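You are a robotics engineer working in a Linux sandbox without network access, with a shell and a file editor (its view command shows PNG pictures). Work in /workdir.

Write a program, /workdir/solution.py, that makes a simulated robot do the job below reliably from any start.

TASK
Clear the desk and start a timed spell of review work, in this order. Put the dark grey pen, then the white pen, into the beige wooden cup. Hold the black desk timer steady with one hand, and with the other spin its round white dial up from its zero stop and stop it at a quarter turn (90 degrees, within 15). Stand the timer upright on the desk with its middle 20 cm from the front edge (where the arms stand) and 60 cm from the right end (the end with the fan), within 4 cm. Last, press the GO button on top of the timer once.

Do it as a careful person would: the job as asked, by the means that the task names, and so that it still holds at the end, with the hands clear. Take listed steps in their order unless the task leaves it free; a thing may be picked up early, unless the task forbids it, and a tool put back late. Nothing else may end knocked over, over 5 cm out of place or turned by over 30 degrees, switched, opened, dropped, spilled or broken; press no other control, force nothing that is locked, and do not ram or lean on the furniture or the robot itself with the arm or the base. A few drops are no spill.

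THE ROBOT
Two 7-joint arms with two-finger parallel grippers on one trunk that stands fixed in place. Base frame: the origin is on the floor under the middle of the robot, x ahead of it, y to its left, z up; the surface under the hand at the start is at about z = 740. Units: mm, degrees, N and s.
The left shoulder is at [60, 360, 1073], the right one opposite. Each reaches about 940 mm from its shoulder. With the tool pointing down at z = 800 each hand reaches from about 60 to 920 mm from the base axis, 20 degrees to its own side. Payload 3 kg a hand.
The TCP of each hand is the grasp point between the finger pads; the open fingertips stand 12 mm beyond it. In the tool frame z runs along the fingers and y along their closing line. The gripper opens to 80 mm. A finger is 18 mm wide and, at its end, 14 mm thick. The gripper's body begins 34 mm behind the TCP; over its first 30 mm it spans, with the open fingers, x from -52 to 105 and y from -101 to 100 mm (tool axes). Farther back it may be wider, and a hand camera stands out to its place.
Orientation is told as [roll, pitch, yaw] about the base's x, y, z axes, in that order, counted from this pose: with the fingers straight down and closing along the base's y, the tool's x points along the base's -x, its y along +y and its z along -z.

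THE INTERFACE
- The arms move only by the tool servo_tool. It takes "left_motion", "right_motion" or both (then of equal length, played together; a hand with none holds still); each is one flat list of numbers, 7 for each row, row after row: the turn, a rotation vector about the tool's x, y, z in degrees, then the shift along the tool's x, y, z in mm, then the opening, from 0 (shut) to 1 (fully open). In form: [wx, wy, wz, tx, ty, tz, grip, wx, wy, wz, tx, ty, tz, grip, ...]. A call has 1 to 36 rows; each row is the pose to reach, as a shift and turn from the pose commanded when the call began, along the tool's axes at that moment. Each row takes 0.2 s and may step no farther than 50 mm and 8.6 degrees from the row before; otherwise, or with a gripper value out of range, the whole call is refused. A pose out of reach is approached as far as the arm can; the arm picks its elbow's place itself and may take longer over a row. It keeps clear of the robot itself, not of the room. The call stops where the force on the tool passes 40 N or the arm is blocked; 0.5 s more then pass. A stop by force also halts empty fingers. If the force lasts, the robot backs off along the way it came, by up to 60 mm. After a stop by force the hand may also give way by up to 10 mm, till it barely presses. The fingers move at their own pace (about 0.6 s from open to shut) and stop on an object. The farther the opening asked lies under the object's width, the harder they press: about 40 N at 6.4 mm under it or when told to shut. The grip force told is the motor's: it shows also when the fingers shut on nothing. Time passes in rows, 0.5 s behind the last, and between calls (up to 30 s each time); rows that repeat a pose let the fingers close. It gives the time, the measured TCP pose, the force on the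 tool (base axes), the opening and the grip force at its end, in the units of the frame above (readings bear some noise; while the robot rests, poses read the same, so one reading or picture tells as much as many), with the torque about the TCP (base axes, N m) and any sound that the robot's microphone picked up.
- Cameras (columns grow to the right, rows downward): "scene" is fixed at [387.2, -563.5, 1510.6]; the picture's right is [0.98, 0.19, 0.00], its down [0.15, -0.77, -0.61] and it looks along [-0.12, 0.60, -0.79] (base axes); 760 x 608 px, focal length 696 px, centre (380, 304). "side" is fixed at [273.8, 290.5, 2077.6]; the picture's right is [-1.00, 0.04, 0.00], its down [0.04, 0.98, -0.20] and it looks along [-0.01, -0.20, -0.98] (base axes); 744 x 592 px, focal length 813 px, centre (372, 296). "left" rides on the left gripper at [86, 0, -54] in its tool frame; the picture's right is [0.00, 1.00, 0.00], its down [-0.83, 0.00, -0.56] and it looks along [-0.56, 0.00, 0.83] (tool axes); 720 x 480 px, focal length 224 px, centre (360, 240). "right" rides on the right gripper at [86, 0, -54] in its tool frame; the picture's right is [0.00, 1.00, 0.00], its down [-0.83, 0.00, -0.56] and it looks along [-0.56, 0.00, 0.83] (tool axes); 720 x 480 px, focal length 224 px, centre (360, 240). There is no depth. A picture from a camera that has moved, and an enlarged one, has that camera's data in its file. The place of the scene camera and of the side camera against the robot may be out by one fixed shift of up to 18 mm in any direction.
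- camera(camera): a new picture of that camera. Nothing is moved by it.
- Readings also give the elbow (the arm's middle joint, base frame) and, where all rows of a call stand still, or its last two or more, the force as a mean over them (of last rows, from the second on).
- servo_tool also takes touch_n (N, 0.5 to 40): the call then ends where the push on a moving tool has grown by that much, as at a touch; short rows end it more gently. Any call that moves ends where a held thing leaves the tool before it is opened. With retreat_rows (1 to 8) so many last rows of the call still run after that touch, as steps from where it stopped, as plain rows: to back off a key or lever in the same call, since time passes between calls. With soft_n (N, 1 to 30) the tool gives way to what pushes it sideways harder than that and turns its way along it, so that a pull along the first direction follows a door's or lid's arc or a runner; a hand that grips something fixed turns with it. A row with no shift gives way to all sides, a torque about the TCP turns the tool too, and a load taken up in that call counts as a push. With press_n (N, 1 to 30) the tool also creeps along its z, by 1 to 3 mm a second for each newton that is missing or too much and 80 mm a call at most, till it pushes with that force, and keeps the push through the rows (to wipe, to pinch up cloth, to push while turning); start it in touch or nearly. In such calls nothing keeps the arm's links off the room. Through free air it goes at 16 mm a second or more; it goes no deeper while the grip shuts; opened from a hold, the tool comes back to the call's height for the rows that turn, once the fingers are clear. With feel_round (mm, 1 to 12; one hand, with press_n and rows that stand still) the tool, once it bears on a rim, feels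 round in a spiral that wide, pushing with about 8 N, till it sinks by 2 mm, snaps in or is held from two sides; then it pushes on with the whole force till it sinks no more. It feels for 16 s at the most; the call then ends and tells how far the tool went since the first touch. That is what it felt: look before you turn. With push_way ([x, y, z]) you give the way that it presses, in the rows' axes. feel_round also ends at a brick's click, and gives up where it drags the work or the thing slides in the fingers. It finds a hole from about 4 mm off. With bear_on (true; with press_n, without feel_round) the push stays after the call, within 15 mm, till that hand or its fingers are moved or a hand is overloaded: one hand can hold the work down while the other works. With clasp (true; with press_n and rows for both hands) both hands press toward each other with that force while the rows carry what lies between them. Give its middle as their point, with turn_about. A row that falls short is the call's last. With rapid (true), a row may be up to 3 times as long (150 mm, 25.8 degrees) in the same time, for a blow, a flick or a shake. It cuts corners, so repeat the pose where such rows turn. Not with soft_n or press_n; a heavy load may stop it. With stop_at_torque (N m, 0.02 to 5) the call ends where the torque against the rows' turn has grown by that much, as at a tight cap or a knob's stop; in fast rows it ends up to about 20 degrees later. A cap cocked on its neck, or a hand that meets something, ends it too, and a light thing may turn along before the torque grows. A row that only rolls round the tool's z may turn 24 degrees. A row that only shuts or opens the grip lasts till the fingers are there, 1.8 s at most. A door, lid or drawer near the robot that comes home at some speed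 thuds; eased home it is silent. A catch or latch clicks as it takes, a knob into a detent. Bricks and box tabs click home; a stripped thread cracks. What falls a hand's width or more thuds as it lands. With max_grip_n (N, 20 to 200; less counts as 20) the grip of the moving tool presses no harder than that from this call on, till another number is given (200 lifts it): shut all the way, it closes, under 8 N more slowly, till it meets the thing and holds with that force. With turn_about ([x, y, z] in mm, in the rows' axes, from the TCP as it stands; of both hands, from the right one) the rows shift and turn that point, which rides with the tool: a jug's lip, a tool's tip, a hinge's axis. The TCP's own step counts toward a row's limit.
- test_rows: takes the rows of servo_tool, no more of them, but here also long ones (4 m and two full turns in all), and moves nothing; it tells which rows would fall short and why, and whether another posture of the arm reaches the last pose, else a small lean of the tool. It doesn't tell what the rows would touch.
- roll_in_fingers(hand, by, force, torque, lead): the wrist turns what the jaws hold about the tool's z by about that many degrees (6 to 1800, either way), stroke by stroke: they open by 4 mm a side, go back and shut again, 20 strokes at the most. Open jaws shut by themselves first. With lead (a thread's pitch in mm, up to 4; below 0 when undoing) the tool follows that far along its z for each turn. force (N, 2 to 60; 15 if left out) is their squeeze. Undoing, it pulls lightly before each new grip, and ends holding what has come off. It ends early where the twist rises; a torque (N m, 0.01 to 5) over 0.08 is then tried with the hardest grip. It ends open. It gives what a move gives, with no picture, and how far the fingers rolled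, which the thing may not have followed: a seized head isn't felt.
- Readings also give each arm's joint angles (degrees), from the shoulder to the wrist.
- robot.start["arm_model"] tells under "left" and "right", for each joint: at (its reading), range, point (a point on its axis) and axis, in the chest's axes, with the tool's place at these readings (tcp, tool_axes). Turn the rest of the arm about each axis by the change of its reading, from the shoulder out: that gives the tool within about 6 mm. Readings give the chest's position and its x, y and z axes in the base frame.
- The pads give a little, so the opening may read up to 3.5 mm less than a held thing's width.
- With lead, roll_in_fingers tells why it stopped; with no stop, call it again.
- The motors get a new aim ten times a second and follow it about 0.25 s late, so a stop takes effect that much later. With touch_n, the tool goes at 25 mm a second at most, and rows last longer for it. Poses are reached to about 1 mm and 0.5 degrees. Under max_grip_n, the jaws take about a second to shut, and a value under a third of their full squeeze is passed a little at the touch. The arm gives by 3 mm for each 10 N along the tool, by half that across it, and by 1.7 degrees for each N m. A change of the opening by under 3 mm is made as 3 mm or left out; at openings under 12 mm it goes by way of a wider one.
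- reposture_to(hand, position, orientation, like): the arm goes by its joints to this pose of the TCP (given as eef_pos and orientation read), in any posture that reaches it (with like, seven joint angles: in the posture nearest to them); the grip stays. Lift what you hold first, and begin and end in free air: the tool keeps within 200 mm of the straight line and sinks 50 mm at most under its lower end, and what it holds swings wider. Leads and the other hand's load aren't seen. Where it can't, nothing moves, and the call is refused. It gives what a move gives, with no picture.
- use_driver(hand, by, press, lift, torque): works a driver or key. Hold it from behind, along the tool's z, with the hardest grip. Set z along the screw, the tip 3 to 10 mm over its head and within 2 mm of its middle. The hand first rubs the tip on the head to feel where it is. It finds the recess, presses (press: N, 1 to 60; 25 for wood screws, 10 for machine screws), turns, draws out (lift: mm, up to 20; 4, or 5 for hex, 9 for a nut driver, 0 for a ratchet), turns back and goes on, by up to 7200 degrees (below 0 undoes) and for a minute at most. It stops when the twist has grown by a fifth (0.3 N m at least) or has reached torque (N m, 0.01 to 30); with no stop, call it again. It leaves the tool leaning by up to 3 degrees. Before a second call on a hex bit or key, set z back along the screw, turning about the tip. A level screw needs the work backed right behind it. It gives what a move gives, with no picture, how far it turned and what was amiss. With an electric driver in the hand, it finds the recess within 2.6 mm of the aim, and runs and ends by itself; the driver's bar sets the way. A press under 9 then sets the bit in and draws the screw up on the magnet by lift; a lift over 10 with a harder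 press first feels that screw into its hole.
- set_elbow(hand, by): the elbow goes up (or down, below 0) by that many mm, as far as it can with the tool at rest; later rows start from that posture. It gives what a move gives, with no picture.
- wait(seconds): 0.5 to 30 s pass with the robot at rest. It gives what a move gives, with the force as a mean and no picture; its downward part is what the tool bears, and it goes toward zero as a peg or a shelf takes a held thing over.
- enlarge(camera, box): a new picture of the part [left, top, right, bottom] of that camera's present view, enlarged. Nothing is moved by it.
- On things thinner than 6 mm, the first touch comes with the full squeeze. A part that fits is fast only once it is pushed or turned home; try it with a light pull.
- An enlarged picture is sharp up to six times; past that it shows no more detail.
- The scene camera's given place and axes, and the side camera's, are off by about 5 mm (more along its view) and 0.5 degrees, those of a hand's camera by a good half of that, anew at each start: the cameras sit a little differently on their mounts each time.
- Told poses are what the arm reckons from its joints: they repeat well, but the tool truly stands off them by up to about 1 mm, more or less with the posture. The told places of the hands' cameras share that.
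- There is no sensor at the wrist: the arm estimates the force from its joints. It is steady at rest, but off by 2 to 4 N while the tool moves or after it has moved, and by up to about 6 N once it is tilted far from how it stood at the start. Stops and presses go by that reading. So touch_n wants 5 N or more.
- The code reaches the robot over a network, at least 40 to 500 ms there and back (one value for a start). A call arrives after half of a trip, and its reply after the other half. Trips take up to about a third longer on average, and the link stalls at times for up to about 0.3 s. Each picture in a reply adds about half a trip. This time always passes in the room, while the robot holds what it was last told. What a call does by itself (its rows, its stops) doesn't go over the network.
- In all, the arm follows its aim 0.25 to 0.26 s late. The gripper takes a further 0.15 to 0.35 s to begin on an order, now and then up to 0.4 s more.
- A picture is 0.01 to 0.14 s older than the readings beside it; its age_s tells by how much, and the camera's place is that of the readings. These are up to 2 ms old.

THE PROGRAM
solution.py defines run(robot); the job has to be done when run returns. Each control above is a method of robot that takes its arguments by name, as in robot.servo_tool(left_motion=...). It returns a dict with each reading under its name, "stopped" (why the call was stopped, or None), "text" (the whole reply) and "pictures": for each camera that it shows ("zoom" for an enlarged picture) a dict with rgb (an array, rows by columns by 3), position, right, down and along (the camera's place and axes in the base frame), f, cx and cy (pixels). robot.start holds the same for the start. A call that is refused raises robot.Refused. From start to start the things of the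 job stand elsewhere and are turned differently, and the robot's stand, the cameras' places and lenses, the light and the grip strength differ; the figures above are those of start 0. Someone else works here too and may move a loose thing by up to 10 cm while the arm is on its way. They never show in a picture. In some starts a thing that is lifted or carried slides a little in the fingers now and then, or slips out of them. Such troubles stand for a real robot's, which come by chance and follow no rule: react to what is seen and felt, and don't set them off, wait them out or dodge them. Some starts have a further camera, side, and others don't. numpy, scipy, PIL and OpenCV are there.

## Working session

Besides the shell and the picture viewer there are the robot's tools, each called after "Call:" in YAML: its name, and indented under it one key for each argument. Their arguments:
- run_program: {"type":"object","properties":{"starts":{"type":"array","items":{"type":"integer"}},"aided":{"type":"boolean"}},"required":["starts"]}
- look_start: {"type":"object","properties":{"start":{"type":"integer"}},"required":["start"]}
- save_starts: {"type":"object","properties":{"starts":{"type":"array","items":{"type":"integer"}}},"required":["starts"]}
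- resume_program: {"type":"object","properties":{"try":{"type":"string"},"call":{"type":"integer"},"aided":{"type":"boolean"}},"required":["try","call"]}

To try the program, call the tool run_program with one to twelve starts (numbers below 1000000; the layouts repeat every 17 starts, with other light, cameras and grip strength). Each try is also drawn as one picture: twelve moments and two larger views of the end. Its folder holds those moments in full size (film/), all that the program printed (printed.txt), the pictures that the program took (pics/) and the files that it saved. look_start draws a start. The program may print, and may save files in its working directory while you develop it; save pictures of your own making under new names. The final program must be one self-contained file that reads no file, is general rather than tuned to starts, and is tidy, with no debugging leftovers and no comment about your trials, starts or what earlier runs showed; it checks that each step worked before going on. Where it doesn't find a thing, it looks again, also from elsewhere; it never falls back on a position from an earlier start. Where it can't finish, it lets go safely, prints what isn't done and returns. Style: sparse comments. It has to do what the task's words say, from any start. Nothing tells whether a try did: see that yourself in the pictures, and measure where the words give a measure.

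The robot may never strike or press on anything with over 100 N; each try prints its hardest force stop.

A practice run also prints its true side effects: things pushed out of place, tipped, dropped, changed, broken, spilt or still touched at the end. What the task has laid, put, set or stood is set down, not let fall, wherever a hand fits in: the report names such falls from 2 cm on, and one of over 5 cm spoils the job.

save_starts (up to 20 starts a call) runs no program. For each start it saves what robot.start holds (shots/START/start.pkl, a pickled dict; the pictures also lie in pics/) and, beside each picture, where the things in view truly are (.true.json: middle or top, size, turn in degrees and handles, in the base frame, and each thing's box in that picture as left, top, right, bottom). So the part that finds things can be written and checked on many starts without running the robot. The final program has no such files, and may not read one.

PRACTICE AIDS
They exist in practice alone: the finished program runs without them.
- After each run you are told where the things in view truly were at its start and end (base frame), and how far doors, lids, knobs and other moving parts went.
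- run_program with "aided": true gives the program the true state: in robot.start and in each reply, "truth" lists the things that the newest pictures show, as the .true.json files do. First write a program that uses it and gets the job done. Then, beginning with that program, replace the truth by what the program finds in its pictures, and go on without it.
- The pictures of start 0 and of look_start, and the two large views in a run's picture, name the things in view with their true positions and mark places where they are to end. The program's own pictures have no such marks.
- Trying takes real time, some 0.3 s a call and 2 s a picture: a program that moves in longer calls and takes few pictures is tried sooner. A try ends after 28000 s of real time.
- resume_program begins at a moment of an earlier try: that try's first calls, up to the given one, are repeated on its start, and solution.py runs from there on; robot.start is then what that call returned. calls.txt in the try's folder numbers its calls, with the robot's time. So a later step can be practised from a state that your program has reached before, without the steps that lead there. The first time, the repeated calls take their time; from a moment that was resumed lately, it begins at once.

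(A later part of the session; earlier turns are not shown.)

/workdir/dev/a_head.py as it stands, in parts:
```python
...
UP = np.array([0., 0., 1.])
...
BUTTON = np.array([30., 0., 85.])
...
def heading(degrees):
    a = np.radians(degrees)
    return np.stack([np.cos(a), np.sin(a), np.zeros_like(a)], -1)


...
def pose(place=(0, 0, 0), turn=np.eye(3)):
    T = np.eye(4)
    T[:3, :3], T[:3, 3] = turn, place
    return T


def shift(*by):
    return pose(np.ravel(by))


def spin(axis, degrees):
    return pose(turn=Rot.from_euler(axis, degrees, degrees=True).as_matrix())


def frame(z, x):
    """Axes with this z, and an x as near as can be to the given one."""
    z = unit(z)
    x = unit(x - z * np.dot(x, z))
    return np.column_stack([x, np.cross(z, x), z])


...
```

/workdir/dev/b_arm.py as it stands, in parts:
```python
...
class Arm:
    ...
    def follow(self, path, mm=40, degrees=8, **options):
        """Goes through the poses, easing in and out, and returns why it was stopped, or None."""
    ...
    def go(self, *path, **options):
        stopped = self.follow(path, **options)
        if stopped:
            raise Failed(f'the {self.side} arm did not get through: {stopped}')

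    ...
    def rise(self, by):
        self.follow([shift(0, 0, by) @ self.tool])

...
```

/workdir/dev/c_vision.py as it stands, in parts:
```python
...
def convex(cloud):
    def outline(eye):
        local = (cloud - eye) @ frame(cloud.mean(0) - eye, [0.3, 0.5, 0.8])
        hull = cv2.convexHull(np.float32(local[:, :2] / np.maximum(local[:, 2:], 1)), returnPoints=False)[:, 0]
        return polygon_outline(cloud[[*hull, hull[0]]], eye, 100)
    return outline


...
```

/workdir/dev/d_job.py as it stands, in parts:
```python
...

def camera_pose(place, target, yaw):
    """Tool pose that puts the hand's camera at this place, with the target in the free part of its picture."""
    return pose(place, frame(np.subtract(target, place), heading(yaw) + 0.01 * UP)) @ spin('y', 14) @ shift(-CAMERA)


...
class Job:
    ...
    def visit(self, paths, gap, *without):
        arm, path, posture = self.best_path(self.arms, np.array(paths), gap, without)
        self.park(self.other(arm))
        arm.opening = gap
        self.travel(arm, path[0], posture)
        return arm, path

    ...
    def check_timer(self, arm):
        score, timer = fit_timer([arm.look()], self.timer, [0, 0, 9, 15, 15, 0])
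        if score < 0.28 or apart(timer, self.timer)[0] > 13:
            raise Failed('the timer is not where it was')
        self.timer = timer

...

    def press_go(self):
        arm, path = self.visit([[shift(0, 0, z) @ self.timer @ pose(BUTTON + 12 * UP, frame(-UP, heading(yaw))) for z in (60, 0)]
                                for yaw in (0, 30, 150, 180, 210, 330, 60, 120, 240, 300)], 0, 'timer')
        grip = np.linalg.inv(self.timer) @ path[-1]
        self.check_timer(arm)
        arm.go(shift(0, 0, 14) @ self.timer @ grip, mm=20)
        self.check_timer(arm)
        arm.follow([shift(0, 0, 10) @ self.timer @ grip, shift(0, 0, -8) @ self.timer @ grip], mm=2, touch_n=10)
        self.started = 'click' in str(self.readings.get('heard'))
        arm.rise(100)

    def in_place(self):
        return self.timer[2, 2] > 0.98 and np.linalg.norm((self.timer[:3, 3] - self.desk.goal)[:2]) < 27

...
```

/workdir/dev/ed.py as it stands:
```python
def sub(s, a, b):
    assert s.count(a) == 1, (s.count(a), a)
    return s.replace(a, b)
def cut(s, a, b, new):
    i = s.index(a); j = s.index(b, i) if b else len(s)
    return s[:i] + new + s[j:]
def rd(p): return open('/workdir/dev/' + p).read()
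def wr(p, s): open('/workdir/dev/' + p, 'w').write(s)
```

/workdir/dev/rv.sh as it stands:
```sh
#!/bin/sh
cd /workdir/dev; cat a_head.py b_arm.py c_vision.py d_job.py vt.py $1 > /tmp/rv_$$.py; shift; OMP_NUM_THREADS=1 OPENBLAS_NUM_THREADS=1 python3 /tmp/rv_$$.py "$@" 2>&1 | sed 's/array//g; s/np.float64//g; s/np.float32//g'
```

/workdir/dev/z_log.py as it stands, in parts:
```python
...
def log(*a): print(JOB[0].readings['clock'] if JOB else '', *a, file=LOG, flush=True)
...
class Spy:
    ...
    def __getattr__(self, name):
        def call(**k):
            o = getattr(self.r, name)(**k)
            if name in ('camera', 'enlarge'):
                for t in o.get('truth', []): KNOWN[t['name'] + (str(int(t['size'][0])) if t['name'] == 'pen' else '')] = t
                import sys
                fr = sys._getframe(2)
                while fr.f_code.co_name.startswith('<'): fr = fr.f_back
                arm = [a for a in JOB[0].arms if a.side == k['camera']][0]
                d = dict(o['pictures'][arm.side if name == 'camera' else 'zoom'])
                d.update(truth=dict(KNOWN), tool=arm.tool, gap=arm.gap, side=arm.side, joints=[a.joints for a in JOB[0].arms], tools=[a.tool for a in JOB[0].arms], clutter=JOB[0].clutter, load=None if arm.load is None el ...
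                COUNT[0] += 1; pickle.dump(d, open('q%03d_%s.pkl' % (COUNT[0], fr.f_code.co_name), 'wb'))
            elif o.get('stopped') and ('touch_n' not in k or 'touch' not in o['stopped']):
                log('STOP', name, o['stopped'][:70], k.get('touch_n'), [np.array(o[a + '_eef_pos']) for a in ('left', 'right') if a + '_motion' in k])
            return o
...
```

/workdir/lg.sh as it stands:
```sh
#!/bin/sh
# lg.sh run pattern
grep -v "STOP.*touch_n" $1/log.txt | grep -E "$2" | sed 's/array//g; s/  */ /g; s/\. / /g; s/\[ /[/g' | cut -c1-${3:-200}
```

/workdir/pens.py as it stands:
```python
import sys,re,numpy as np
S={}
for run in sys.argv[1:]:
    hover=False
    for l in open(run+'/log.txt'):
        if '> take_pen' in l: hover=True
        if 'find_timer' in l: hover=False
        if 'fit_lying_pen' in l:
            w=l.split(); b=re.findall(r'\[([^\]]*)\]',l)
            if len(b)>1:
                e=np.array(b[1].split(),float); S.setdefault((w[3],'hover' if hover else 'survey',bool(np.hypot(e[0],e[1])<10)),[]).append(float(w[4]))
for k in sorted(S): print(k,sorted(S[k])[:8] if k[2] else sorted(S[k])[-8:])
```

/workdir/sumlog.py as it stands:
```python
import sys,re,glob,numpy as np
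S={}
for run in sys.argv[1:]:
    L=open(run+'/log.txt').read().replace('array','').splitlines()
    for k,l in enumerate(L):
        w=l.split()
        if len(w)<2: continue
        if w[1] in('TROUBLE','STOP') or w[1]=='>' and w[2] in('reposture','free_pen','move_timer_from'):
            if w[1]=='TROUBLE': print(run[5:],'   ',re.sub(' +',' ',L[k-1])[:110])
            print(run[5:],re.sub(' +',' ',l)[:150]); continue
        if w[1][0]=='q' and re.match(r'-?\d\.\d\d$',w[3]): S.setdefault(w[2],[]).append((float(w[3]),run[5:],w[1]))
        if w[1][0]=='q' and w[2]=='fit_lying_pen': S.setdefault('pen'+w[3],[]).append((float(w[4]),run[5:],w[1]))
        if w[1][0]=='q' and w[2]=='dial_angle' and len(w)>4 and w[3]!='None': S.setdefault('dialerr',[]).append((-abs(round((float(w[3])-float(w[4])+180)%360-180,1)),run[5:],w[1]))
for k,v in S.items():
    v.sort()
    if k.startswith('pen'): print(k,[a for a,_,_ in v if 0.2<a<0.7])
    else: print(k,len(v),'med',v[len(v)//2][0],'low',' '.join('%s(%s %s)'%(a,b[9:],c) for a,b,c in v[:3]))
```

```bash
cd /workdir; python3 sumlog.py runs/016_* | cut -c1-190; python3 pens.py runs/016*; sh lg.sh runs/016_start8 "." 130 | sed -n '/tend_timer/,$p' | cut -c1-110
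```

```text
016_start10 19.0 STOP servo_tool stopped in row 7 (left hand): the force on the tool changed by as much 5 [([443.2, 505.6, 755.1])]
016_start10 79.9 STOP servo_tool stopped in row 8 (right hand): the force on the tool changed by as muc 5 [([ 439.2, -306.4, 754.7])]
016_start10 198.2 STOP servo_tool stopped in row 9 (left hand): the force on the tool changed by as much 6 [([524.6, -49.6, 800.7])]
016_start10 224.2 STOP servo_tool stopped in row 13 (right hand): the force on the tool changed by as mu 10 [([519.7, -48.8, 835.4])]
016_start11 19.0 STOP servo_tool stopped in row 7 (left hand): the force on the tool changed by as much 5 [([430.6, 363.4, 755.1])]
016_start11     77.3 q18 fit_lying_pen 122.0 0.03 [325.5 -90. ] 97 
016_start11 77.3 TROUBLE take_pen the white pen is not where it was [([ 339.4, 720.2, 1140.4]), ([315.7, -60.1, 780.3])] [80.0, 28.2] [([-30., -20., -19., 128., -
016_start11 103.8 STOP servo_tool stopped in row 7 (right hand): the force on the tool changed by as muc 5 [([373.1, -96.3, 754.7])]
016_start11 110.5 STOP servo_tool stopped in row 21 (right hand): the held thing left the tool; the comm None [([ 369.7, -182.5, 928.2])]
016_start11     110.5 STOP servo_tool stopped in row 21 (right hand): the held thing left the tool; the comm None [([ 369.7, -
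016_start11 116.2 TROUBLE insert_pen it slipped out of the fingers [([ 339.5, 719.9, 1139. ]), ([ 369.7, -182.5, 928.2])] [80.0, 0.0] [([-30., -20., -20., 128., -
016_start11     117.8 > lay_pen_down right
016_start11 117.8 TROUBLE lay_pen_down the pen is no longer in the fingers [([ 339.5, 720. , 1139. ]), ([ 369.7, -182.3, 928.2])] [80.0, 0.0] [([-30., -20., -20.,
016_start11 142.2 STOP servo_tool stopped in row 8 (right hand): the force on the tool changed by as muc 5 [([ 342.5, -125.2, 754.9])]
016_start11 256.0 STOP servo_tool stopped in row 8 (left hand): the force on the tool changed by as much 6 [([467.9, -26.8, 800. ])]
016_start11 282.5 STOP servo_tool stopped in row 13 (right hand): the force on the tool changed by as mu 10 [([463.5, -29.7, 835.4])]
016_start25 20.3 STOP servo_tool stopped in row 8 (left hand): the force on the tool changed by as much 5 [([458.5, 346.5, 754.8])]
016_start25 84.1 STOP servo_tool stopped in row 8 (right hand): the force on the tool changed by as muc 5 [([341.6, 61.5, 754.9])]
016_start25 210.9 STOP servo_tool stopped in row 8 (left hand): the force on the tool changed by as much 6 [([474.9, -26.2, 801.9])]
016_start25 239.3 STOP servo_tool stopped in row 13 (right hand): the force on the tool changed by as mu 10 [([466.9, -28.5, 836.6])]
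016_start7 18.9 STOP servo_tool stopped in row 7 (left hand): the force on the tool changed by as much 5 [([428.1, 273.3, 754.9])]
016_start7 79.7 STOP servo_tool stopped in row 7 (right hand): the force on the tool changed by as muc 5 [([ 385.6, -279.3, 754.9])]
016_start7 196.6 STOP servo_tool stopped in row 9 (left hand): the force on the tool changed by as much 6 [([518.8, -28.4, 800.6])]
016_start7 222.5 STOP servo_tool stopped in row 13 (right hand): the force on the tool changed by as mu 10 [([517.5, -32. , 835.4])]
016_start8 21.8 STOP servo_tool stopped in row 8 (left hand): the force on the tool changed by as much 5 [([457.5, 345.9, 755. ])]
016_start8 97.0 STOP servo_tool stopped in row 7 (right hand): the force on the tool changed by as muc 5 [([342.2, 61.9, 755.6])]
016_start8 234.3 STOP servo_tool stopped in row 8 (left hand): the force on the tool changed by as much 6 [([465.7, -26.1, 799.2])]
016_start8     260.2 q45 fit_timer 0.13 [21.9 16.5] [ 0. 0. -22. 6.1 -36.3 -0.3]
016_start8 260.2 TROUBLE look_at_dial the timer is not where it was [([ 340.7, 720.7, 1140.9]), ([498.1, -73.5, 877.5])] [79.8, 79.9] [([ -9., -24., -37., 127., 
016_start8 298.6 STOP servo_tool stopped in row 9 (left hand): the force on the tool changed by as much 6 [([467.3, -25.3, 800.2])]
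016_start8 331.1 STOP servo_tool stopped in row 13 (right hand): the force on the tool changed by as mu 10 [([464.2, -25.6, 835.2])]
016_start9 28.3 STOP servo_tool stopped in row 7 (right hand): the force on the tool changed by as muc 5 [([368. , 206.1, 755.4])]
016_start9 33.2 STOP servo_tool stopped in row 7 (right hand): the held thing left the tool; the comma None [([369.3, 206.1, 855.2])]
016_start9     33.2 STOP servo_tool stopped in row 7 (right hand): the held thing left the tool; the comma None [([369.3, 206
016_start9 35.9 TROUBLE take_pen it slipped out of the fingers [([ 339.3, 719.8, 1138.5]), ([369.3, 206.1, 855.2])] [79.9, 0.0] [([-31., -19., -19., 128., -6., 7
016_start9     37.9 > lay_pen_down right
016_start9 37.9 TROUBLE lay_pen_down the pen is no longer in the fingers [([ 339.2, 719.8, 1138.5]), ([369.4, 206. , 855. ])] [79.9, 0.0] [([-31., -19., -19., 12
016_start9 73.3 STOP servo_tool stopped in row 7 (left hand): the force on the tool changed by as much 5 [([364. , 209. , 755.1])]
016_start9 147.1 STOP servo_tool stopped in row 6 (right hand): the force on the tool changed by as muc 5 [([ 360.7, -197.2, 754.7])]
016_start9 266.8 STOP servo_tool stopped in row 9 (left hand): the force on the tool changed by as much 6 [([524.9, -41.9, 799.4])]
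016_start9 300.4 STOP servo_tool stopped in row 13 (right hand): the force on the tool changed by as mu 10 [([518.6, -45.5, 836.1])]
find_timer 35 med 0.67 low 0.48(25 q16) 0.48(9 q2) 0.49(25 q2)
find_cup 35 med 0.56 low 0.42(7 q16) 0.42(7 q48) 0.43(7 q2)
pen135.0 [0.23, 0.63, 0.69]
pen122.0 [0.28, 0.3, 0.3, 0.32, 0.37, 0.38, 0.4, 0.4, 0.41, 0.42, 0.42, 0.42, 0.44, 0.44, 0.44, 0.45, 0.48, 0.53, 0.54]
fit_held_pen 43 med 0.53 low 0.27(9 q33) 0.3(7 q27) 0.32(9 q32)
fit_cup 48 med 0.45 low 0.27(11 q37) 0.29(25 q13) 0.32(10 q11)
fit_pen_in_cup 12 med 0.37 low 0.34(11 q13) 0.34(7 q14) 0.34(7 q31)
fit_timer 40 med 0.73 low 0.13(8 q45) 0.47(9 q58) 0.56(25 q49)
fit_held_timer 40 med 0.78 low 0.61(25 q35) 0.64(25 q38) 0.66(10 q33)
fit_dial 18 med 0.69 low 0.55(7 q44) 0.56(7 q41) 0.59(8 q37)
dialerr 18 med -1.5 low -4.1(8 q40) -2.8(25 q40) -2.7(10 q44)
('122.0', 'hover', True) [0.82, 0.86, 0.87, 0.87, 0.88, 0.89, 0.92, 0.93]
('122.0', 'survey', False) [0.42, 0.44, 0.44, 0.44, 0.45, 0.48, 0.53, 0.54]
('122.0', 'survey', True) [0.85, 0.91, 0.91, 0.93, 0.94, 0.94, 0.95, 0.95]
('135.0', 'hover', True) [0.71, 0.75, 0.76, 0.79, 0.79, 0.79, 0.79, 0.8]
('135.0', 'survey', True) [0.63, 0.69, 0.71, 0.76, 0.81, 0.81, 0.81]
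146.5 > tend_timer
158.2 q29 find_timer 0.68 [373.6 -127.5 740 ] 80 up 1.0 [0 0 0.2 -0.8 1.3 -0.3]
158.2 q29 find_cup 0.60 [428.3 -288 ] [-0.7 0 ]
158.2 q29 find_clutter 256
158.2 > take_timer left 
168.7 q30 fit_timer 0.77 [3.7 0 ] [0 0 0.2 -1.9 -2.3 -0.3]
171.2 q31 fit_timer 0.72 [0 0.1] [0 0 0.3 -1.9 -2.3 -0.3]
174.9 q32 fit_timer 0.58 [0.6 0.4] [0 0 -0.1 -2.4 -2 -0.3]
177.7 q33 fit_held_timer 0.80 [3.3 1.5] [-1.1 0.7 0.4 -1.8 -3.3 0.8]
177.7 > carry left 
184.6 q34 fit_held_timer 0.67 [1.3 1.4] [0.2 1 0.7 -2.6 -0.8 0.6]
184.6 > turn_dial left right 
191.9 q35 fit_held_timer 0.67 [1.9 1.1] [0.6 0.9 0.4 -2.5 -0.9 0.6]
199.5 q37 fit_dial 0.59 [1.2 1.2 1.8] [0.3 -0.2 0.3 -0.3 1.9 1.1]
199.5 q37 dial_angle -1.0 0.0
215.3 q38 fit_held_timer 0.70 [1.3 1 ] [0.7 1.2 0.3 -2.6 -0.7 0.5]
222.4 q40 fit_dial 0.63 [0.9 1.2 0.6] [0.3 0.2 0.1 -1 1.4 -0.3]
222.4 q40 dial_angle 85.5 89.6
230.1 > carry left 
234.3 q41 fit_held_timer 0.84 [2.4 0.9] [-0 1 0.5 -2.1 -0.9 1.6]
234.3 > set_down_timer left
234.3 STOP servo_tool stopped in row 8 (left hand): the force on the tool changed by as much 6 [([465.7, -26.1
238.7 q42 fit_held_timer 0.75 [2.1 0.8] [0.3 0.8 0.3 -1.5 -1 0.7]
243.8 > tend_timer
250.0 q44 find_timer 0.73 [439 -48.3 740 ] 40 up 1.0 [0 0 0.6 -0.9 0.4 -0.3]
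250.0 q44 find_cup 0.61 [428.2 -288.2] [-0.8 -0.2]
250.0 q44 find_clutter 259
250.0 > look_at_dial
260.2 q45 fit_timer 0.13 [21.9 16.5] [0 0 -22 6.1 -36.3 -0.3]
260.2 TROUBLE look_at_dial the timer is not where it was [([340.7, 720.7, 1140.9]), ([498.1, -73.5, 877.5])] [
260.2 > let_go
267.7 > tend_timer
275.1 q47 find_timer 0.65 [385.6 -25.2 740 ] 46 up 1.0 [0 0 0.1 -1.1 0.8 -0.3]
275.1 q47 find_cup 0.56 [427.7 -288.5] [-1.3 -0.5]
275.1 q47 find_clutter 273
275.1 > take_timer left 
285.6 q48 fit_timer 0.76 [2.3 0 ] [0 0 0.1 -0.9 -1.5 -0.3]
288.1 q49 fit_timer 0.75 [0 0.2] [0 0 -0.1 -0.9 -1.5 -0.3]
291.8 q50 fit_timer 0.60 [1 0.2] [0 0 -0.3 -1.9 -1.3 -0.3]
294.6 q51 fit_held_timer 0.77 [1.8 0.9] [-0.7 0.5 0.6 -1.7 -2.6 1.2]
294.6 > carry left 
298.6 q52 fit_held_timer 0.82 [2.1 0.6] [0.3 0.4 0.1 -1.1 -0.9 2.1]
298.6 > set_down_timer left
298.6 STOP servo_tool stopped in row 9 (left hand): the force on the tool changed by as much 6 [([467.3, -25.3
303.0 q53 fit_held_timer 0.79 [1.6 0.9] [0.7 0.3 0 -1.1 -0.5 0.9]
308.3 > tend_timer
314.8 q55 find_timer 0.67 [439.6 -47.2 740 ] 39 up 1.0 [0 0 -0.1 -1.2 0.7 -0.3]
314.8 q55 find_cup 0.56 [427.8 -288.5] [-1.2 -0.5]
314.8 q55 find_clutter 269
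314.8 > look_at_dial
324.8 q56 fit_timer 0.84 [1.9 0.2] [0 0 0.1 0.5 1.5 -0.3]
324.8 q57 fit_dial 0.78 [-0.2 0 0.1] [0 0 0.1 0.2 1.5 -0.2]
324.8 q57 dial_angle 91.5 89.6
324.8 > press_go
328.5 q58 fit_timer 0.69 [0 0.1] [0 0 0.1 0.5 1.5 -0.3]
331.1 q59 fit_timer 0.66 [0.2 0.2] [0 0 0.2 0.5 1.3 -0.3]
331.1 STOP servo_tool stopped in row 13 (right hand): the force on the tool changed by as mu 10 [([464.2, -25.
337.1 > tend_timer
344.8 q61 find_timer 0.68 [440 -46.7 740 ] 39 up 1.0 [0 0 0 -1.2 0.1 -0.3]
344.8 q61 find_cup 0.57 [427.8 -288.6] [-1.2 -0.6]
344.8 q61 find_clutter 274
```

```bash
cd /workdir/dev; python3 - <<'EOF'
from ed import *
s=rd('d_job.py')
s=sub(s,"def camera_pose(",'''def button_touch(yaw, side):
    """Tool pose, in the timer's frame, with a corner of the shut fingers on the button, which is narrower than they."""
    return pose(BUTTON, frame(-UP, heading(yaw))) @ spin('y', 16) @ spin('x', 14 * side) @ shift(8, -12 * side, -12)


def camera_pose(''')
s=cut(s,"    def press_go(","    def in_place(",'''    def press_go(self):
        arm, path = self.visit([[shift(0, 0, z) @ self.timer @ button_touch(yaw, side) for z in (60, 0)]
                                for yaw in range(0, 360, 30) for side in (1, -1)], 0, 'timer')
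        touch = np.linalg.inv(self.timer) @ path[-1]
        self.check_timer(arm)
        arm.go(shift(0, 0, 14) @ self.timer @ touch, mm=20)
        self.check_timer(arm)
        self.readings.pop('heard', None)
        arm.follow([shift(0, 0, z) @ self.timer @ touch for z in (10, -9)], mm=2, touch_n=10)
        self.started = 'click' in str(self.readings.get('heard'))
        arm.rise(100)

''')
wr('d_job.py',s)
s=rd('z_log.py')
s=sub(s,"'touch' not in o['stopped']","'changed by as' not in o['stopped']")
s=sub(s,"            return o\n","            if o.get('heard'): log('HEARD', o['heard'], k.get('touch_n'))\n            return o\n")
wr('z_log.py',s)
wr('z_force.py','''
_pp = Job.plan_pen; _pg = Job.pen_grips; N = Counter()
def plan_pen(job, pen):
    N[pen] += 1
    if N[pen] == 1:
        N['block'] = not pen.dark
        return None
    return _pp(job, pen)
def pen_grips(job, *a):
    if N['block']: N['block'] = 0; return []
    return _pg(job, *a)
Job.plan_pen = plan_pen; Job.pen_grips = pen_grips
''')
EOF
sed -i "s/in('TROUBLE','STOP')/in('TROUBLE','STOP','HEARD')/; s/if w\[1\]=='TROUBLE': print/if w[1]=='TROUBLE' and 'slipped' not in l and 'no longer' not in l: print/; s/\[:150\]/[:120]/" ../sumlog.py
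sh build.sh a_head.py b_arm.py c_vision.py d_job.py z_log.py z_force.py; python3 -c "import ast;ast.parse(open('/workdir/solution.py').read())"
```

```text
(no output)
```

Call:
run_program:
  starts: [4,12]
  aided: true

```text
start 4: the program ran to its end; ended at 323 s after 174 calls; force stops 0; side effects: none; picture: runs/017_start4/film.png
truly, at the start (base frame, mm): pen middle [401.0, 390.0, 744.0], turned 96.0 degrees; wooden pen cup middle [468.0, -346.0, 782.0], turned -132.0 degrees; pen middle [384.0, -97.0, 745.0], turned 148.0 degrees; desk timer middle [540.0, -24.0, 782.0], turned -107.0 degrees; timer dial middle [522.0, 11.0, 784.0], turned to 0.0 degrees (shut 0.0, open 300.0); desk front strip top [420.0, 200.0, 740.0], turned -90.0 degrees; timer start button middle [531.0, -53.0, 823.0], slid to -0.0 (shut 0.0, open 2.0); right arrow key middle [724.0, 210.0, 746.0], slid to -0.0 (shut 0.0, open 1.0); up arrow key middle [741.0, 233.0, 747.0], slid to -0.0 (shut 0.0, open 1.0); right shift key middle [743.0, 211.0, 747.0], slid to -0.0 (shut 0.0, open 1.0); note sheet middle [702.0, 319.0, 749.0], its own corners [[685.0, 211.0, 743.0], [803.0, 276.0, 752.0], [719.0, 427.0, 752.0], [602.0, 361.0, 741.0]], 100% lying open; mouse back button middle [766.0, 129.0, 767.0], slid to -0.0 (shut 0.0, open 1.0); booklet middle [693.0, 332.0, 747.0], its own corners [[689.0, 206.0, 743.0], [696.0, 210.0, 745.0], [584.0, 388.0, 740.0], [578.0, 384.0, 740.0]], 52% lying open; enter key middle [762.0, 218.0, 748.0], slid to -0.0 (shut 0.0, open 1.0); quote key middle [759.0, 244.0, 748.0], slid to -0.0 (shut 0.0, open 1.0); mouse forward button middle [781.0, 132.0, 767.0], slid to -0.0 (shut 0.0, open 1.0)
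truly, at the end (base frame, mm): pen middle [463.0, -363.0, 812.0], turned 80.0 degrees; wooden pen cup middle [468.0, -346.0, 782.0], turned -132.0 degrees; pen middle [461.0, -336.0, 807.0], turned -48.0 degrees; desk timer middle [488.0, -98.0, 782.0], turned 41.0 degrees; timer dial middle [486.0, -138.0, 784.0], turned to 91.4 degrees (shut 0.0, open 300.0); desk front strip top [420.0, 200.0, 740.0], turned -90.0 degrees; timer start button middle [511.0, -79.0, 823.0], slid to -0.0 (shut 0.0, open 2.0)
truly, parts that move: timer dial turns from 0 (shut) to 300 (open) degrees: 0 at the start, 0 to 91.4 on the way, 91.4 at the end; timer start button slides from 0 (shut) to 2 (open) mm: -0 at the start, -0 to 1.3 on the way, -0 at the end; right arrow key slides from 0 (shut) to 1 (open) mm: -0 at the start, -0 to -0 on the way, -0 at the end; up arrow key slides from 0 (shut) to 1 (open) mm: -0 at the start, -0 to -0 on the way, -0 at the end; right shift key slides from 0 (shut) to 1 (open) mm: -0 at the start, -0 to -0 on the way, -0 at the end; mouse back button slides from 0 (shut) to 1 (open) mm: -0 at the start, -0 to -0 on the way, -0 at the end; enter key slides from 0 (shut) to 1 (open) mm: -0 at the start, -0 to -0 on the way, -0 at the end; quote key slides from 0 (shut) to 1 (open) mm: -0 at the start, -0 to -0 on the way, -0 at the end
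Done.

start 12: the program ran to its end; ended at 278 s after 160 calls; force stops 0; side effects: none; picture: runs/017_start12/film.png
truly, at the start (base frame, mm): pen middle [413.0, 458.0, 744.0], turned -176.0 degrees; wooden pen cup middle [522.0, -168.0, 782.0], turned 90.0 degrees; pen middle [324.0, -32.0, 745.0], turned -68.0 degrees; desk timer middle [487.0, 207.0, 782.0], turned 54.0 degrees; timer dial middle [493.0, 168.0, 784.0], turned to 0.0 degrees (shut 0.0, open 300.0); desk front strip top [420.0, 300.0, 740.0], turned -90.0 degrees; timer start button middle [505.0, 231.0, 823.0], slid to -0.0 (shut 0.0, open 2.0); rubber stamp middle [670.0, -330.0, 779.0], turned -85.0 degrees; highlighter middle [855.0, -90.0, 749.0], turned -75.0 degrees; ink pad middle [804.0, -330.0, 746.0], turned -90.0 degrees; ink pad lid middle [879.0, -330.0, 754.0], turned to 175.0 degrees (shut 0.0, open 175.0)
truly, at the end (base frame, mm): pen middle [519.0, -179.0, 807.0], turned 73.0 degrees; wooden pen cup middle [522.0, -168.0, 782.0], turned 90.0 degrees; pen middle [512.0, -171.0, 800.0], turned -105.0 degrees; desk timer middle [492.0, -2.0, 782.0], turned 41.0 degrees; timer dial middle [489.0, -41.0, 784.0], turned to 92.5 degrees (shut 0.0, open 300.0); desk front strip top [420.0, 300.0, 740.0], turned -90.0 degrees; timer start button middle [515.0, 18.0, 823.0], slid to -0.0 (shut 0.0, open 2.0); rubber stamp middle [670.0, -330.0, 779.0], turned -85.0 degrees
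truly, parts that move: timer dial turns from 0 (shut) to 300 (open) degrees: 0 at the start, 0 to 92.6 on the way, 92.5 at the end; timer start button slides from 0 (shut) to 2 (open) mm: -0 at the start, -0 to 1.3 on the way, -0 at the end; ink pad lid turns from 0 (shut) to 175 (open) degrees: 175 at the start, 175 to 175 on the way, 175 at the end; left shift key slides from 0 (shut) to 1 (open) mm: -0 at the start, -0 to -0 on the way, -0 at the end; letter a key slides from 0 (shut) to 1 (open) mm: -0 at the start, -0 to -0 on the way, -0 at the end; caps lock key slides from 0 (shut) to 1 (open) mm: -0 at the start, -0 to -0 on the way, -0 at the end; letter e key slides from 0 (shut) to 1 (open) mm: -0 at the start, -0 to -0 on the way, -0 at the end; right arrow key slides from 0 (shut) to 1 (open) mm: -0 at the start, -0 to -0 on the way, -0 at the end
Setback: the pen cannot be taken where it lies.
Done.
```

```bash
cd /workdir; ls; ls runs | tail -20; python3 sumlog.py runs/017_*; wc -l dev/*.py
```

```text
dev
lg.sh
mont.py
pens.py
pics
pr.sh
runs
shots
solution.py
start0
sumlog.py
summ.py
v
013_start13
013_start14
013_start15
013_start16
013_start23
014_start0
015_start1
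015_start2
015_start3
015_start4
015_start5
015_start6
016_start10
016_start11
016_start25
016_start7
016_start8
016_start9
017_start12
017_start4
017_start12 3.8 > free_pen dark grey pen
017_start12 100.5 > free_pen white pen
017_start12 100.5 > move_timer_from 
017_start12     100.5 > move_timer_from 
017_start12 100.5 TROUBLE move_timer_from the pen cannot be taken where it lies [([ 370.1, 270. , 1129.5]), ([ 368.6, -349.6, 1129.7
017_start12 169.8 > reposture left 
017_start12 265.5 HEARD click 10
017_start4 4.2 > free_pen dark grey pen
017_start4 102.9 > free_pen white pen
017_start4 102.9 > move_timer_from 
017_start4 311.0 HEARD click 10
find_timer 14 med 0.68 low 0.63(12 q30) 0.64(12 q42) 0.64(4 q2)
find_cup 14 med 0.55 low 0.52(4 q48) 0.53(4 q23) 0.53(4 q63)
pen135.0 [0.53, 0.6, 0.61, 0.61, 0.62, 0.62]
pen122.0 [0.27, 0.29, 0.29, 0.29, 0.3, 0.38, 0.38, 0.43, 0.43, 0.52]
fit_held_pen 18 med 0.57 low 0.39(4 q39) 0.41(12 q35) 0.47(12 q36)
fit_cup 16 med 0.42 low 0.31(4 q44) 0.35(12 q23) 0.37(4 q20)
fit_pen_in_cup 4 med 0.5 low 0.16(4 q46) 0.37(4 q21) 0.5(12 q24)
fit_timer 15 med 0.7 low 0.54(4 q67) 0.58(4 q51) 0.59(4 q28)
fit_held_timer 15 med 0.72 low 0.65(4 q57) 0.67(4 q53) 0.67(4 q54)
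fit_dial 6 med 0.59 low 0.53(4 q56) 0.55(4 q59) 0.58(12 q59)
dialerr 6 med -1.4 low -6.5(12 q50) -2.6(4 q65) -1.5(12 q53)
   164 dev/a_head.py
   174 dev/b_arm.py
     3 dev/c_stub.py
   331 dev/c_vision.py
   645 dev/d_job.py
    19 dev/e1.py
    88 dev/e2.py
    40 dev/e3.py
    24 dev/e4.py
    24 dev/e5.py
    16 dev/e6.py
     8 dev/ed.py
    60 dev/kin.py
    46 dev/lib0.py
   162 dev/old_b_arm1.py
   318 dev/old_c_vision1.py
   372 dev/old_d_job1.py
   464 dev/old_d_job2.py
    22 dev/t1.py
    31 dev/t2.py
     7 dev/t3.py
    20 dev/t4.py
    34 dev/t5.py
    14 dev/t6.py
    23 dev/t7.py
    15 dev/v1.py
     9 dev/v10.py
    26 dev/v11.py
    18 dev/v12.py
    26 dev/v13.py
    34 dev/v14.py
    17 dev/v15.py
     6 dev/v16.py
     6 dev/v17.py
    14 dev/v18.py
    21 dev/v19.py
    21 dev/v2.py
    11 dev/v20.py
    11 dev/v21.py
    14 dev/v22.py
    11 dev/v3.py
    27 dev/v4.py
    21 dev/v5.py
    26 dev/v6.py
    10 dev/v7.py
    24 dev/v8.py
    11 dev/v9.py
    21 dev/vis.py
    30 dev/vt.py
    12 dev/z_force.py
    69 dev/z_log.py
    93 dev/z_truth.py
  3713 total
```

```bash
cd /workdir/dev; cat a_head.py b_arm.py
```

```text
"""Pens into the cup, the timer's dial to a quarter turn, the timer to its place, GO."""
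from collections import Counter, namedtuple
from contextlib import suppress

import cv2
import numpy as np
from scipy import ndimage
from scipy.spatial.transform import Rotation as Rot

DESK = 740.0
UP = np.array([0., 0., 1.])
HAND_DOWN = np.diag([-1., 1., -1.])
CAMERA = np.array([86., 0., -54.])

Pen = namedtuple('Pen', 'name length width dark least_score')
GREY_PEN = Pen('dark grey pen', 135., 8., True, 0.33)
WHITE_PEN = Pen('white pen', 122., 10., False, 0.6)
PENS = GREY_PEN, WHITE_PEN

CUP_RADIUS, CUP_INNER, CUP_HEIGHT, CUP_FLOOR = 31., 26., 85., 6.

# The timer's frame: origin under its middle, x toward the display's end, the face toward -y, z up.
TIMER_SIZE = np.array([125., 45., 83.])
TIMER_ROUNDING = 9.
DIAL = np.array([-28., -27., 44.])
DIAL_RADIUS, KNOB_RADIUS, KNOB_FRONT = 23.5, 11., -45.
BUTTON = np.array([30., 0., 85.])

DIAL_GOAL = 90.
GOAL_FROM_FRONT, GOAL_FROM_END = 200., 600.
WORK_DEPTH = 450.

# Places of the left and the right hand for a look over the whole desk.
LOOKOUTS = [([370, 270, 1130], [370, -350, 1130]),
            ([430, 220, 1150], [420, -260, 1120]),
            ([400, 350, 1160], [390, -420, 1160])]


class Failed(Exception):
    """An attempt at a step came to nothing."""


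class Slipped(Failed):
    """The held thing has left the fingers."""


# ---------------------------------------------------------------- geometry

def unit(v):
    v = np.asarray(v, float)
    return v / np.linalg.norm(v, axis=-1, keepdims=True)


def heading(degrees):
    a = np.radians(degrees)
    return np.stack([np.cos(a), np.sin(a), np.zeros_like(a)], -1)


def bearing(v):
    return np.degrees(np.arctan2(v[1], v[0]))


def wrap(degrees):
    return (degrees + 180) % 360 - 180


def pose(place=(0, 0, 0), turn=np.eye(3)):
    T = np.eye(4)
    T[:3, :3], T[:3, 3] = turn, place
    return T


def shift(*by):
    return pose(np.ravel(by))


def spin(axis, degrees):
    return pose(turn=Rot.from_euler(axis, degrees, degrees=True).as_matrix())


def frame(z, x):
    """Axes with this z, and an x as near as can be to the given one."""
    z = unit(z)
    x = unit(x - z * np.dot(x, z))
    return np.column_stack([x, np.cross(z, x), z])


def apply(T, points):
    return np.asarray(points) @ T[:3, :3].T + T[:3, 3]


def difference(A, B):
    """Turn (degrees) and shift (mm) from pose A to pose B, in A's axes."""
    D = np.linalg.inv(A) @ B
    return Rot.from_matrix(D[:3, :3]).as_rotvec(degrees=True), D[:3, 3]


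def apart(A, B):
    turn, move = difference(A, B)
    return np.linalg.norm(move), np.linalg.norm(turn)


def between(A, B, part):
    turn, move = difference(A, B)
    return A @ pose(move * part, Rot.from_rotvec(turn * part, degrees=True).as_matrix())


def line(A, B, count=5):
    return [between(A, B, part) for part in np.linspace(0, 1, count)]


def standing(place, yaw, height=0):
    return shift(place[0], place[1], DESK + height) @ spin('z', yaw)


def ring(radius, height, count=24):
    return radius * heading(np.arange(count) * 360 / count) + height * UP


def box_skin(box, step):
    grid = np.stack(np.meshgrid(*[np.linspace(a, b, int((b - a) / step) + 2) for a, b in box], indexing='ij'), -1)
    outside = np.ones(grid.shape[:3], bool)
    outside[1:-1, 1:-1, 1:-1] = False
    return grid[outside]


def hand_boxes(gap):
    """Fingers (the first four), body, back box, camera, stalk and wrist, as limits along the tool's axes."""
    g = gap / 2
    return np.array([[-9, 9, g, g + 14, -7, 12], [-9, 9, -g - 14, -g, -7, 12],
                     [-11, 11, g + 4, g + 25, -34, -7], [-11, 11, -g - 25, -g - 4, -34, -7],
                     [-21, 21, -102, 102, -126, -34], [-52, -21, -18, 18, -82, -44],
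                     [74, 111, -14, 14, -83, -48], [21, 74, -6, 6, -98, -70],
                     [-46, 46, -46, 46, -260, -92], [-70, 0, 20, 92, -155, -108]], float).reshape(-1, 3, 2)


def hand_skin(gap, step=12):
    return np.vstack([box_skin(box, step) for box in hand_boxes(gap)])


def box_distance(boxes, points):
    beyond = np.maximum(boxes[:, None, :, 0] - points, points - boxes[:, None, :, 1])
    return np.sqrt((np.maximum(beyond, 0) ** 2).sum(2).min(initial=1e6))


def segment(a, b, step=5):
    return np.linspace(a, b, int(np.linalg.norm(np.subtract(b, a)) / step) + 2)


def pen_ends(pen, T):
    return apply(T, np.outer([-0.5, 0.5], [pen.length, 0, 0]))


def nearest(a, b):
    return np.linalg.norm(a[:, None] - b, axis=2).min(initial=1e3)


TIMER_BOX = np.column_stack([-TIMER_SIZE * [.5, .5, 0], TIMER_SIZE * [.5, .5, 1]])
DIAL_BOX = np.array([DIAL[0] + [-KNOB_RADIUS, KNOB_RADIUS] * np.ones(2), [KNOB_FRONT, TIMER_BOX[1, 0]],
                     DIAL[2] + [-KNOB_RADIUS, KNOB_RADIUS] * np.ones(2)])
TIMER_SKIN = np.vstack([box_skin(TIMER_BOX, 12), box_skin(DIAL_BOX, 12)])
CUP_SKIN = np.vstack([ring(CUP_RADIUS, z) for z in np.linspace(0, CUP_HEIGHT, 8)])


# ---------------------------------------------------------------- arms

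class Chain:
    """Kinematics of one arm, for many postures at once."""

    def __init__(self, start, side):
        model = start['arm_model'][side]
        origin, axes = np.array(start['chest position']), np.array(start['chest axes'])
        self.at = np.array(model['at'])
        self.low, self.high = np.array(model['range']).T
        self.points = origin + np.array(model['point']) @ axes
        self.axes = unit(np.array(model['axis']) @ axes)
        tool = np.array(model['tool_axes']) @ axes
        self.tool = pose(origin + np.array(model['tcp']) @ axes, frame(tool[2], tool[0]))

    def forward(self, q):
        """Tool poses, joint places and joint axes."""
        T = np.tile(np.eye(4), (len(q), 1, 1))
        points, axes = [], []
        for i in range(7):
            points.append(T[:, :3, :3] @ self.points[i] + T[:, :3, 3])
            axes.append(T[:, :3, :3] @ self.axes[i])
            turn = Rot.from_rotvec(np.radians(q[:, i] - self.at[i])[:, None] * self.axes[i])
            T[:, :3, :3] = T[:, :3, :3] @ turn.as_matrix()
            T[:, :3, 3] = points[-1] - T[:, :3, :3] @ self.points[i]
        return T @ self.tool, np.stack(points, 1), np.stack(axes, 1)

    def seed(self, poses):
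        out = poses[:, :3, 3] - 200 * poses[:, :3, 2] - self.points[0]
        q = np.tile([0., 0., 0., 120., 0., 60., 0.], (len(poses), 1))
        q[:, 0] = bearing(out.T) * self.axes[0, 2]
        tools, _, axes = self.forward(q)
        twist = Rot.from_matrix(poses[:, :3, :3] @ tools[:, :3, :3].transpose(0, 2, 1)).as_quat()
        roll = 2 * np.degrees(np.arctan2((twist[:, :3] * axes[:, 6]).sum(1), twist[:, 3]))
        middle = (self.low[6] + self.high[6]) / 2
        q[:, 6] = np.clip(middle + wrap(roll - middle), self.low[6], self.high[6])
        return q

    def inverse(self, poses, q, rounds):
        """Elbow-up postures near q, and their ease: degrees to a joint limit or a singularity, -1 if out of reach."""
        for k in range(rounds):
            tools, points, axes = self.forward(q)
            turn = Rot.from_matrix(poses[:, :3, :3] @ tools[:, :3, :3].transpose(0, 2, 1)).as_rotvec()
            miss = np.hstack([(poses[:, :3, 3] - tools[:, :3, 3]) / 300, turn])
            Jt = np.concatenate([np.cross(axes, tools[:, None, :3, 3] - points) / 300, axes], 2)
            J = Jt.transpose(0, 2, 1)
            relax = np.maximum(self.low + 30 - q, 0) - np.maximum(q - self.high + 30, 0)
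            relax -= q * [0, 0, 0.4, 0, 0.05, 0, 0]
            relax = np.radians(relax)[..., None] * (0.5 if k < rounds - 4 else 0)
            step = Jt @ np.linalg.solve(J @ Jt + 1e-3 * np.eye(6), miss[..., None] - J @ relax) + relax
            step = np.degrees(step[..., 0])
            q = np.clip(q + step / np.maximum(1, np.abs(step).max(1, keepdims=True) / 25), self.low, self.high)
        ease = np.minimum(np.minimum(q - self.low, self.high - q).min(1), 110 * np.linalg.svd(J, compute_uv=False)[:, -1])
        return q, np.where(np.abs(miss).max(1) < 0.005, ease, -1)

    def track(self, paths, q=None):
        """Postures along each path of poses, and each path's least ease."""
        paths = np.asarray(paths)
        if q is None:
            q = self.inverse(paths[:, 0], self.seed(paths[:, 0]), 30)[0]
        q = np.broadcast_to(q, (len(paths), 7))
        postures, eases = [], []
        for k in range(paths.shape[1]):
            q, ease = self.inverse(paths[:, k], q, 10)
            postures.append(q)
            eases.append(ease)
        return np.stack(postures, 1), np.min(eases, 0)


class Arm:
    def __init__(self, robot, side, readings):
        self.robot, self.side, self.readings = robot, side, readings
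        self.sign = 1 if side == 'left' else -1
        self.chain = Chain(robot.start, side)
        self.opening = min(self.gap, 80.)
        self.load = None
        picture = robot.start['pictures'][side]
        self.camera_axes = self.tool[:3, :3].T @ np.column_stack([picture['right'], picture['down'], picture['along']])
        self.focus, self.picture_size = picture['f'], np.array(picture['rgb'].shape[1::-1])
        self.white, self.camera_error = None, np.zeros(3)

    @property
    def tool(self):
        turn = Rot.from_euler('xyz', self.readings[self.side + '_orientation'], degrees=True).as_matrix()
        return pose(self.readings[self.side + '_eef_pos'], turn @ HAND_DOWN)

    @property
    def joints(self):
        return np.array(self.readings[self.side + '_joint angles'], float)

    @property
    def gap(self):
        return self.readings[self.side + '_finger_gap']

    def holds(self, width):
        return abs(self.gap - width) < 4 and self.readings[self.side + '_finger_force'] > 8

    def elbow(self, q):
        return self.chain.forward(q[None])[1][0, 3]

    def links(self, q):
        """Centres of balls of about 68 mm radius that cover wrist and forearm."""
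        points = self.chain.forward(np.atleast_2d(q))[1]
        return points[:, 4, None] + np.array([0, .15, .3, .5])[:, None] * (points[:, 3] - points[:, 4])[:, None]

    def room(self, poses, postures, obstacles, gap, load=()):
        """Least distance of hand, load and forearm from the obstacles, and of hand and forearm from the desk."""
        boxes = np.concatenate([hand_boxes(gap), np.reshape(load, (-1, 3, 2))])
        corners = np.vstack([box_skin(box, 1e3) for box in hand_boxes(gap)[4:]])
        columns = segment(*(self.chain.points[0] * [1, -1, 0] + np.outer([DESK, DESK + 650], UP)), 50)
        least = 1e3
        for T, balls in zip(poses, self.links(postures)):
            near = obstacles[np.linalg.norm(obstacles - apply(T, [0, 0, -70]), axis=1) < 260]
            least = min(least, box_distance(boxes, (near - T[:3, 3]) @ T[:3, :3]), apply(T, corners)[:, 2].min() - DESK,
                        nearest(balls, obstacles) - 68, balls[:, 2].min() - 68 - DESK, nearest(balls, columns) - 290)
        return least

    def send(self, poses, **options):
        start = self.tool
        rows = [[*np.concatenate(difference(start, T)), self.opening / 80] for T in poses]
        reply = self.robot.servo_tool(**{self.side + '_motion': np.ravel(rows).tolist()}, **options)
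        self.readings.update(reply)
        if 'left the tool' in (reply['stopped'] or ''):
            raise Slipped('it slipped out of the fingers')
        return reply

    def follow(self, path, mm=40, degrees=8, **options):
        """Goes through the poses, easing in and out, and returns why it was stopped, or None."""
        path = [self.tool, *path]
        steps = [max(np.divide(apart(A, B), (mm, degrees))) + 1e-6 for A, B in zip(path, path[1:])]
        marks = np.concatenate([[0], np.cumsum(steps)])
        count = int(np.ceil(marks[-1])) + (2 if marks[-1] > 0.3 else 0)
        pace = np.minimum(np.minimum(np.arange(count) + 1, count - np.arange(count)) / 3, 1)
        spots = np.interp(np.cumsum(pace) / pace.sum() * marks[-1], marks, np.arange(len(path)))
        poses = [between(path[k], path[k + 1], spot - k) for spot in spots for k in [min(int(spot), len(path) - 2)]]
        while poses:
            count = 1
            while count < min(36, len(poses)) and apart(self.tool, poses[count])[1] < 160:
                count += 1
            reply = self.send(poses[:count], **options)
            if reply['stopped']:
                return reply['stopped']
            distance, angle = apart(self.tool, poses[count - 1])
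            if distance > 8 or angle > 3:
                return 'the arm fell short'
            poses = poses[count:]
        return None

    def go(self, *path, **options):
        stopped = self.follow(path, **options)
        if stopped:
            raise Failed(f'the {self.side} arm did not get through: {stopped}')

    def grip(self, opening, **options):
        self.opening = float(opening)
        self.send([self.tool], **options)

    def rise(self, by):
        self.follow([shift(0, 0, by) @ self.tool])

    def look(self):
        """The first picture, taken over the desk with open fingers, also tells the camera's colour cast and place."""
        picture = self.robot.camera(camera=self.side)['pictures'][self.side]
        if self.white is None:
            self.white = np.median(picture['rgb'][130:250, 250:470], axis=(0, 1))
            self.camera_error = camera_error(View(picture, self))
        return View(picture, self)

    def look_closely(self, target, radius):
        local = (apply(np.linalg.inv(self.tool), target) - CAMERA) @ self.camera_axes
        half = self.picture_size / 2 / np.clip(self.picture_size[1] / 2 * local[2] / (self.focus * radius), 1, 6)
        middle = np.clip(self.picture_size / 2 + self.focus * local[:2] / local[2], half, self.picture_size - half)
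        box = np.round([*(middle - half), *(middle + half)]).astype(int).tolist()
        return View(self.robot.enlarge(camera=self.side, box=box)['pictures']['zoom'], self)
```

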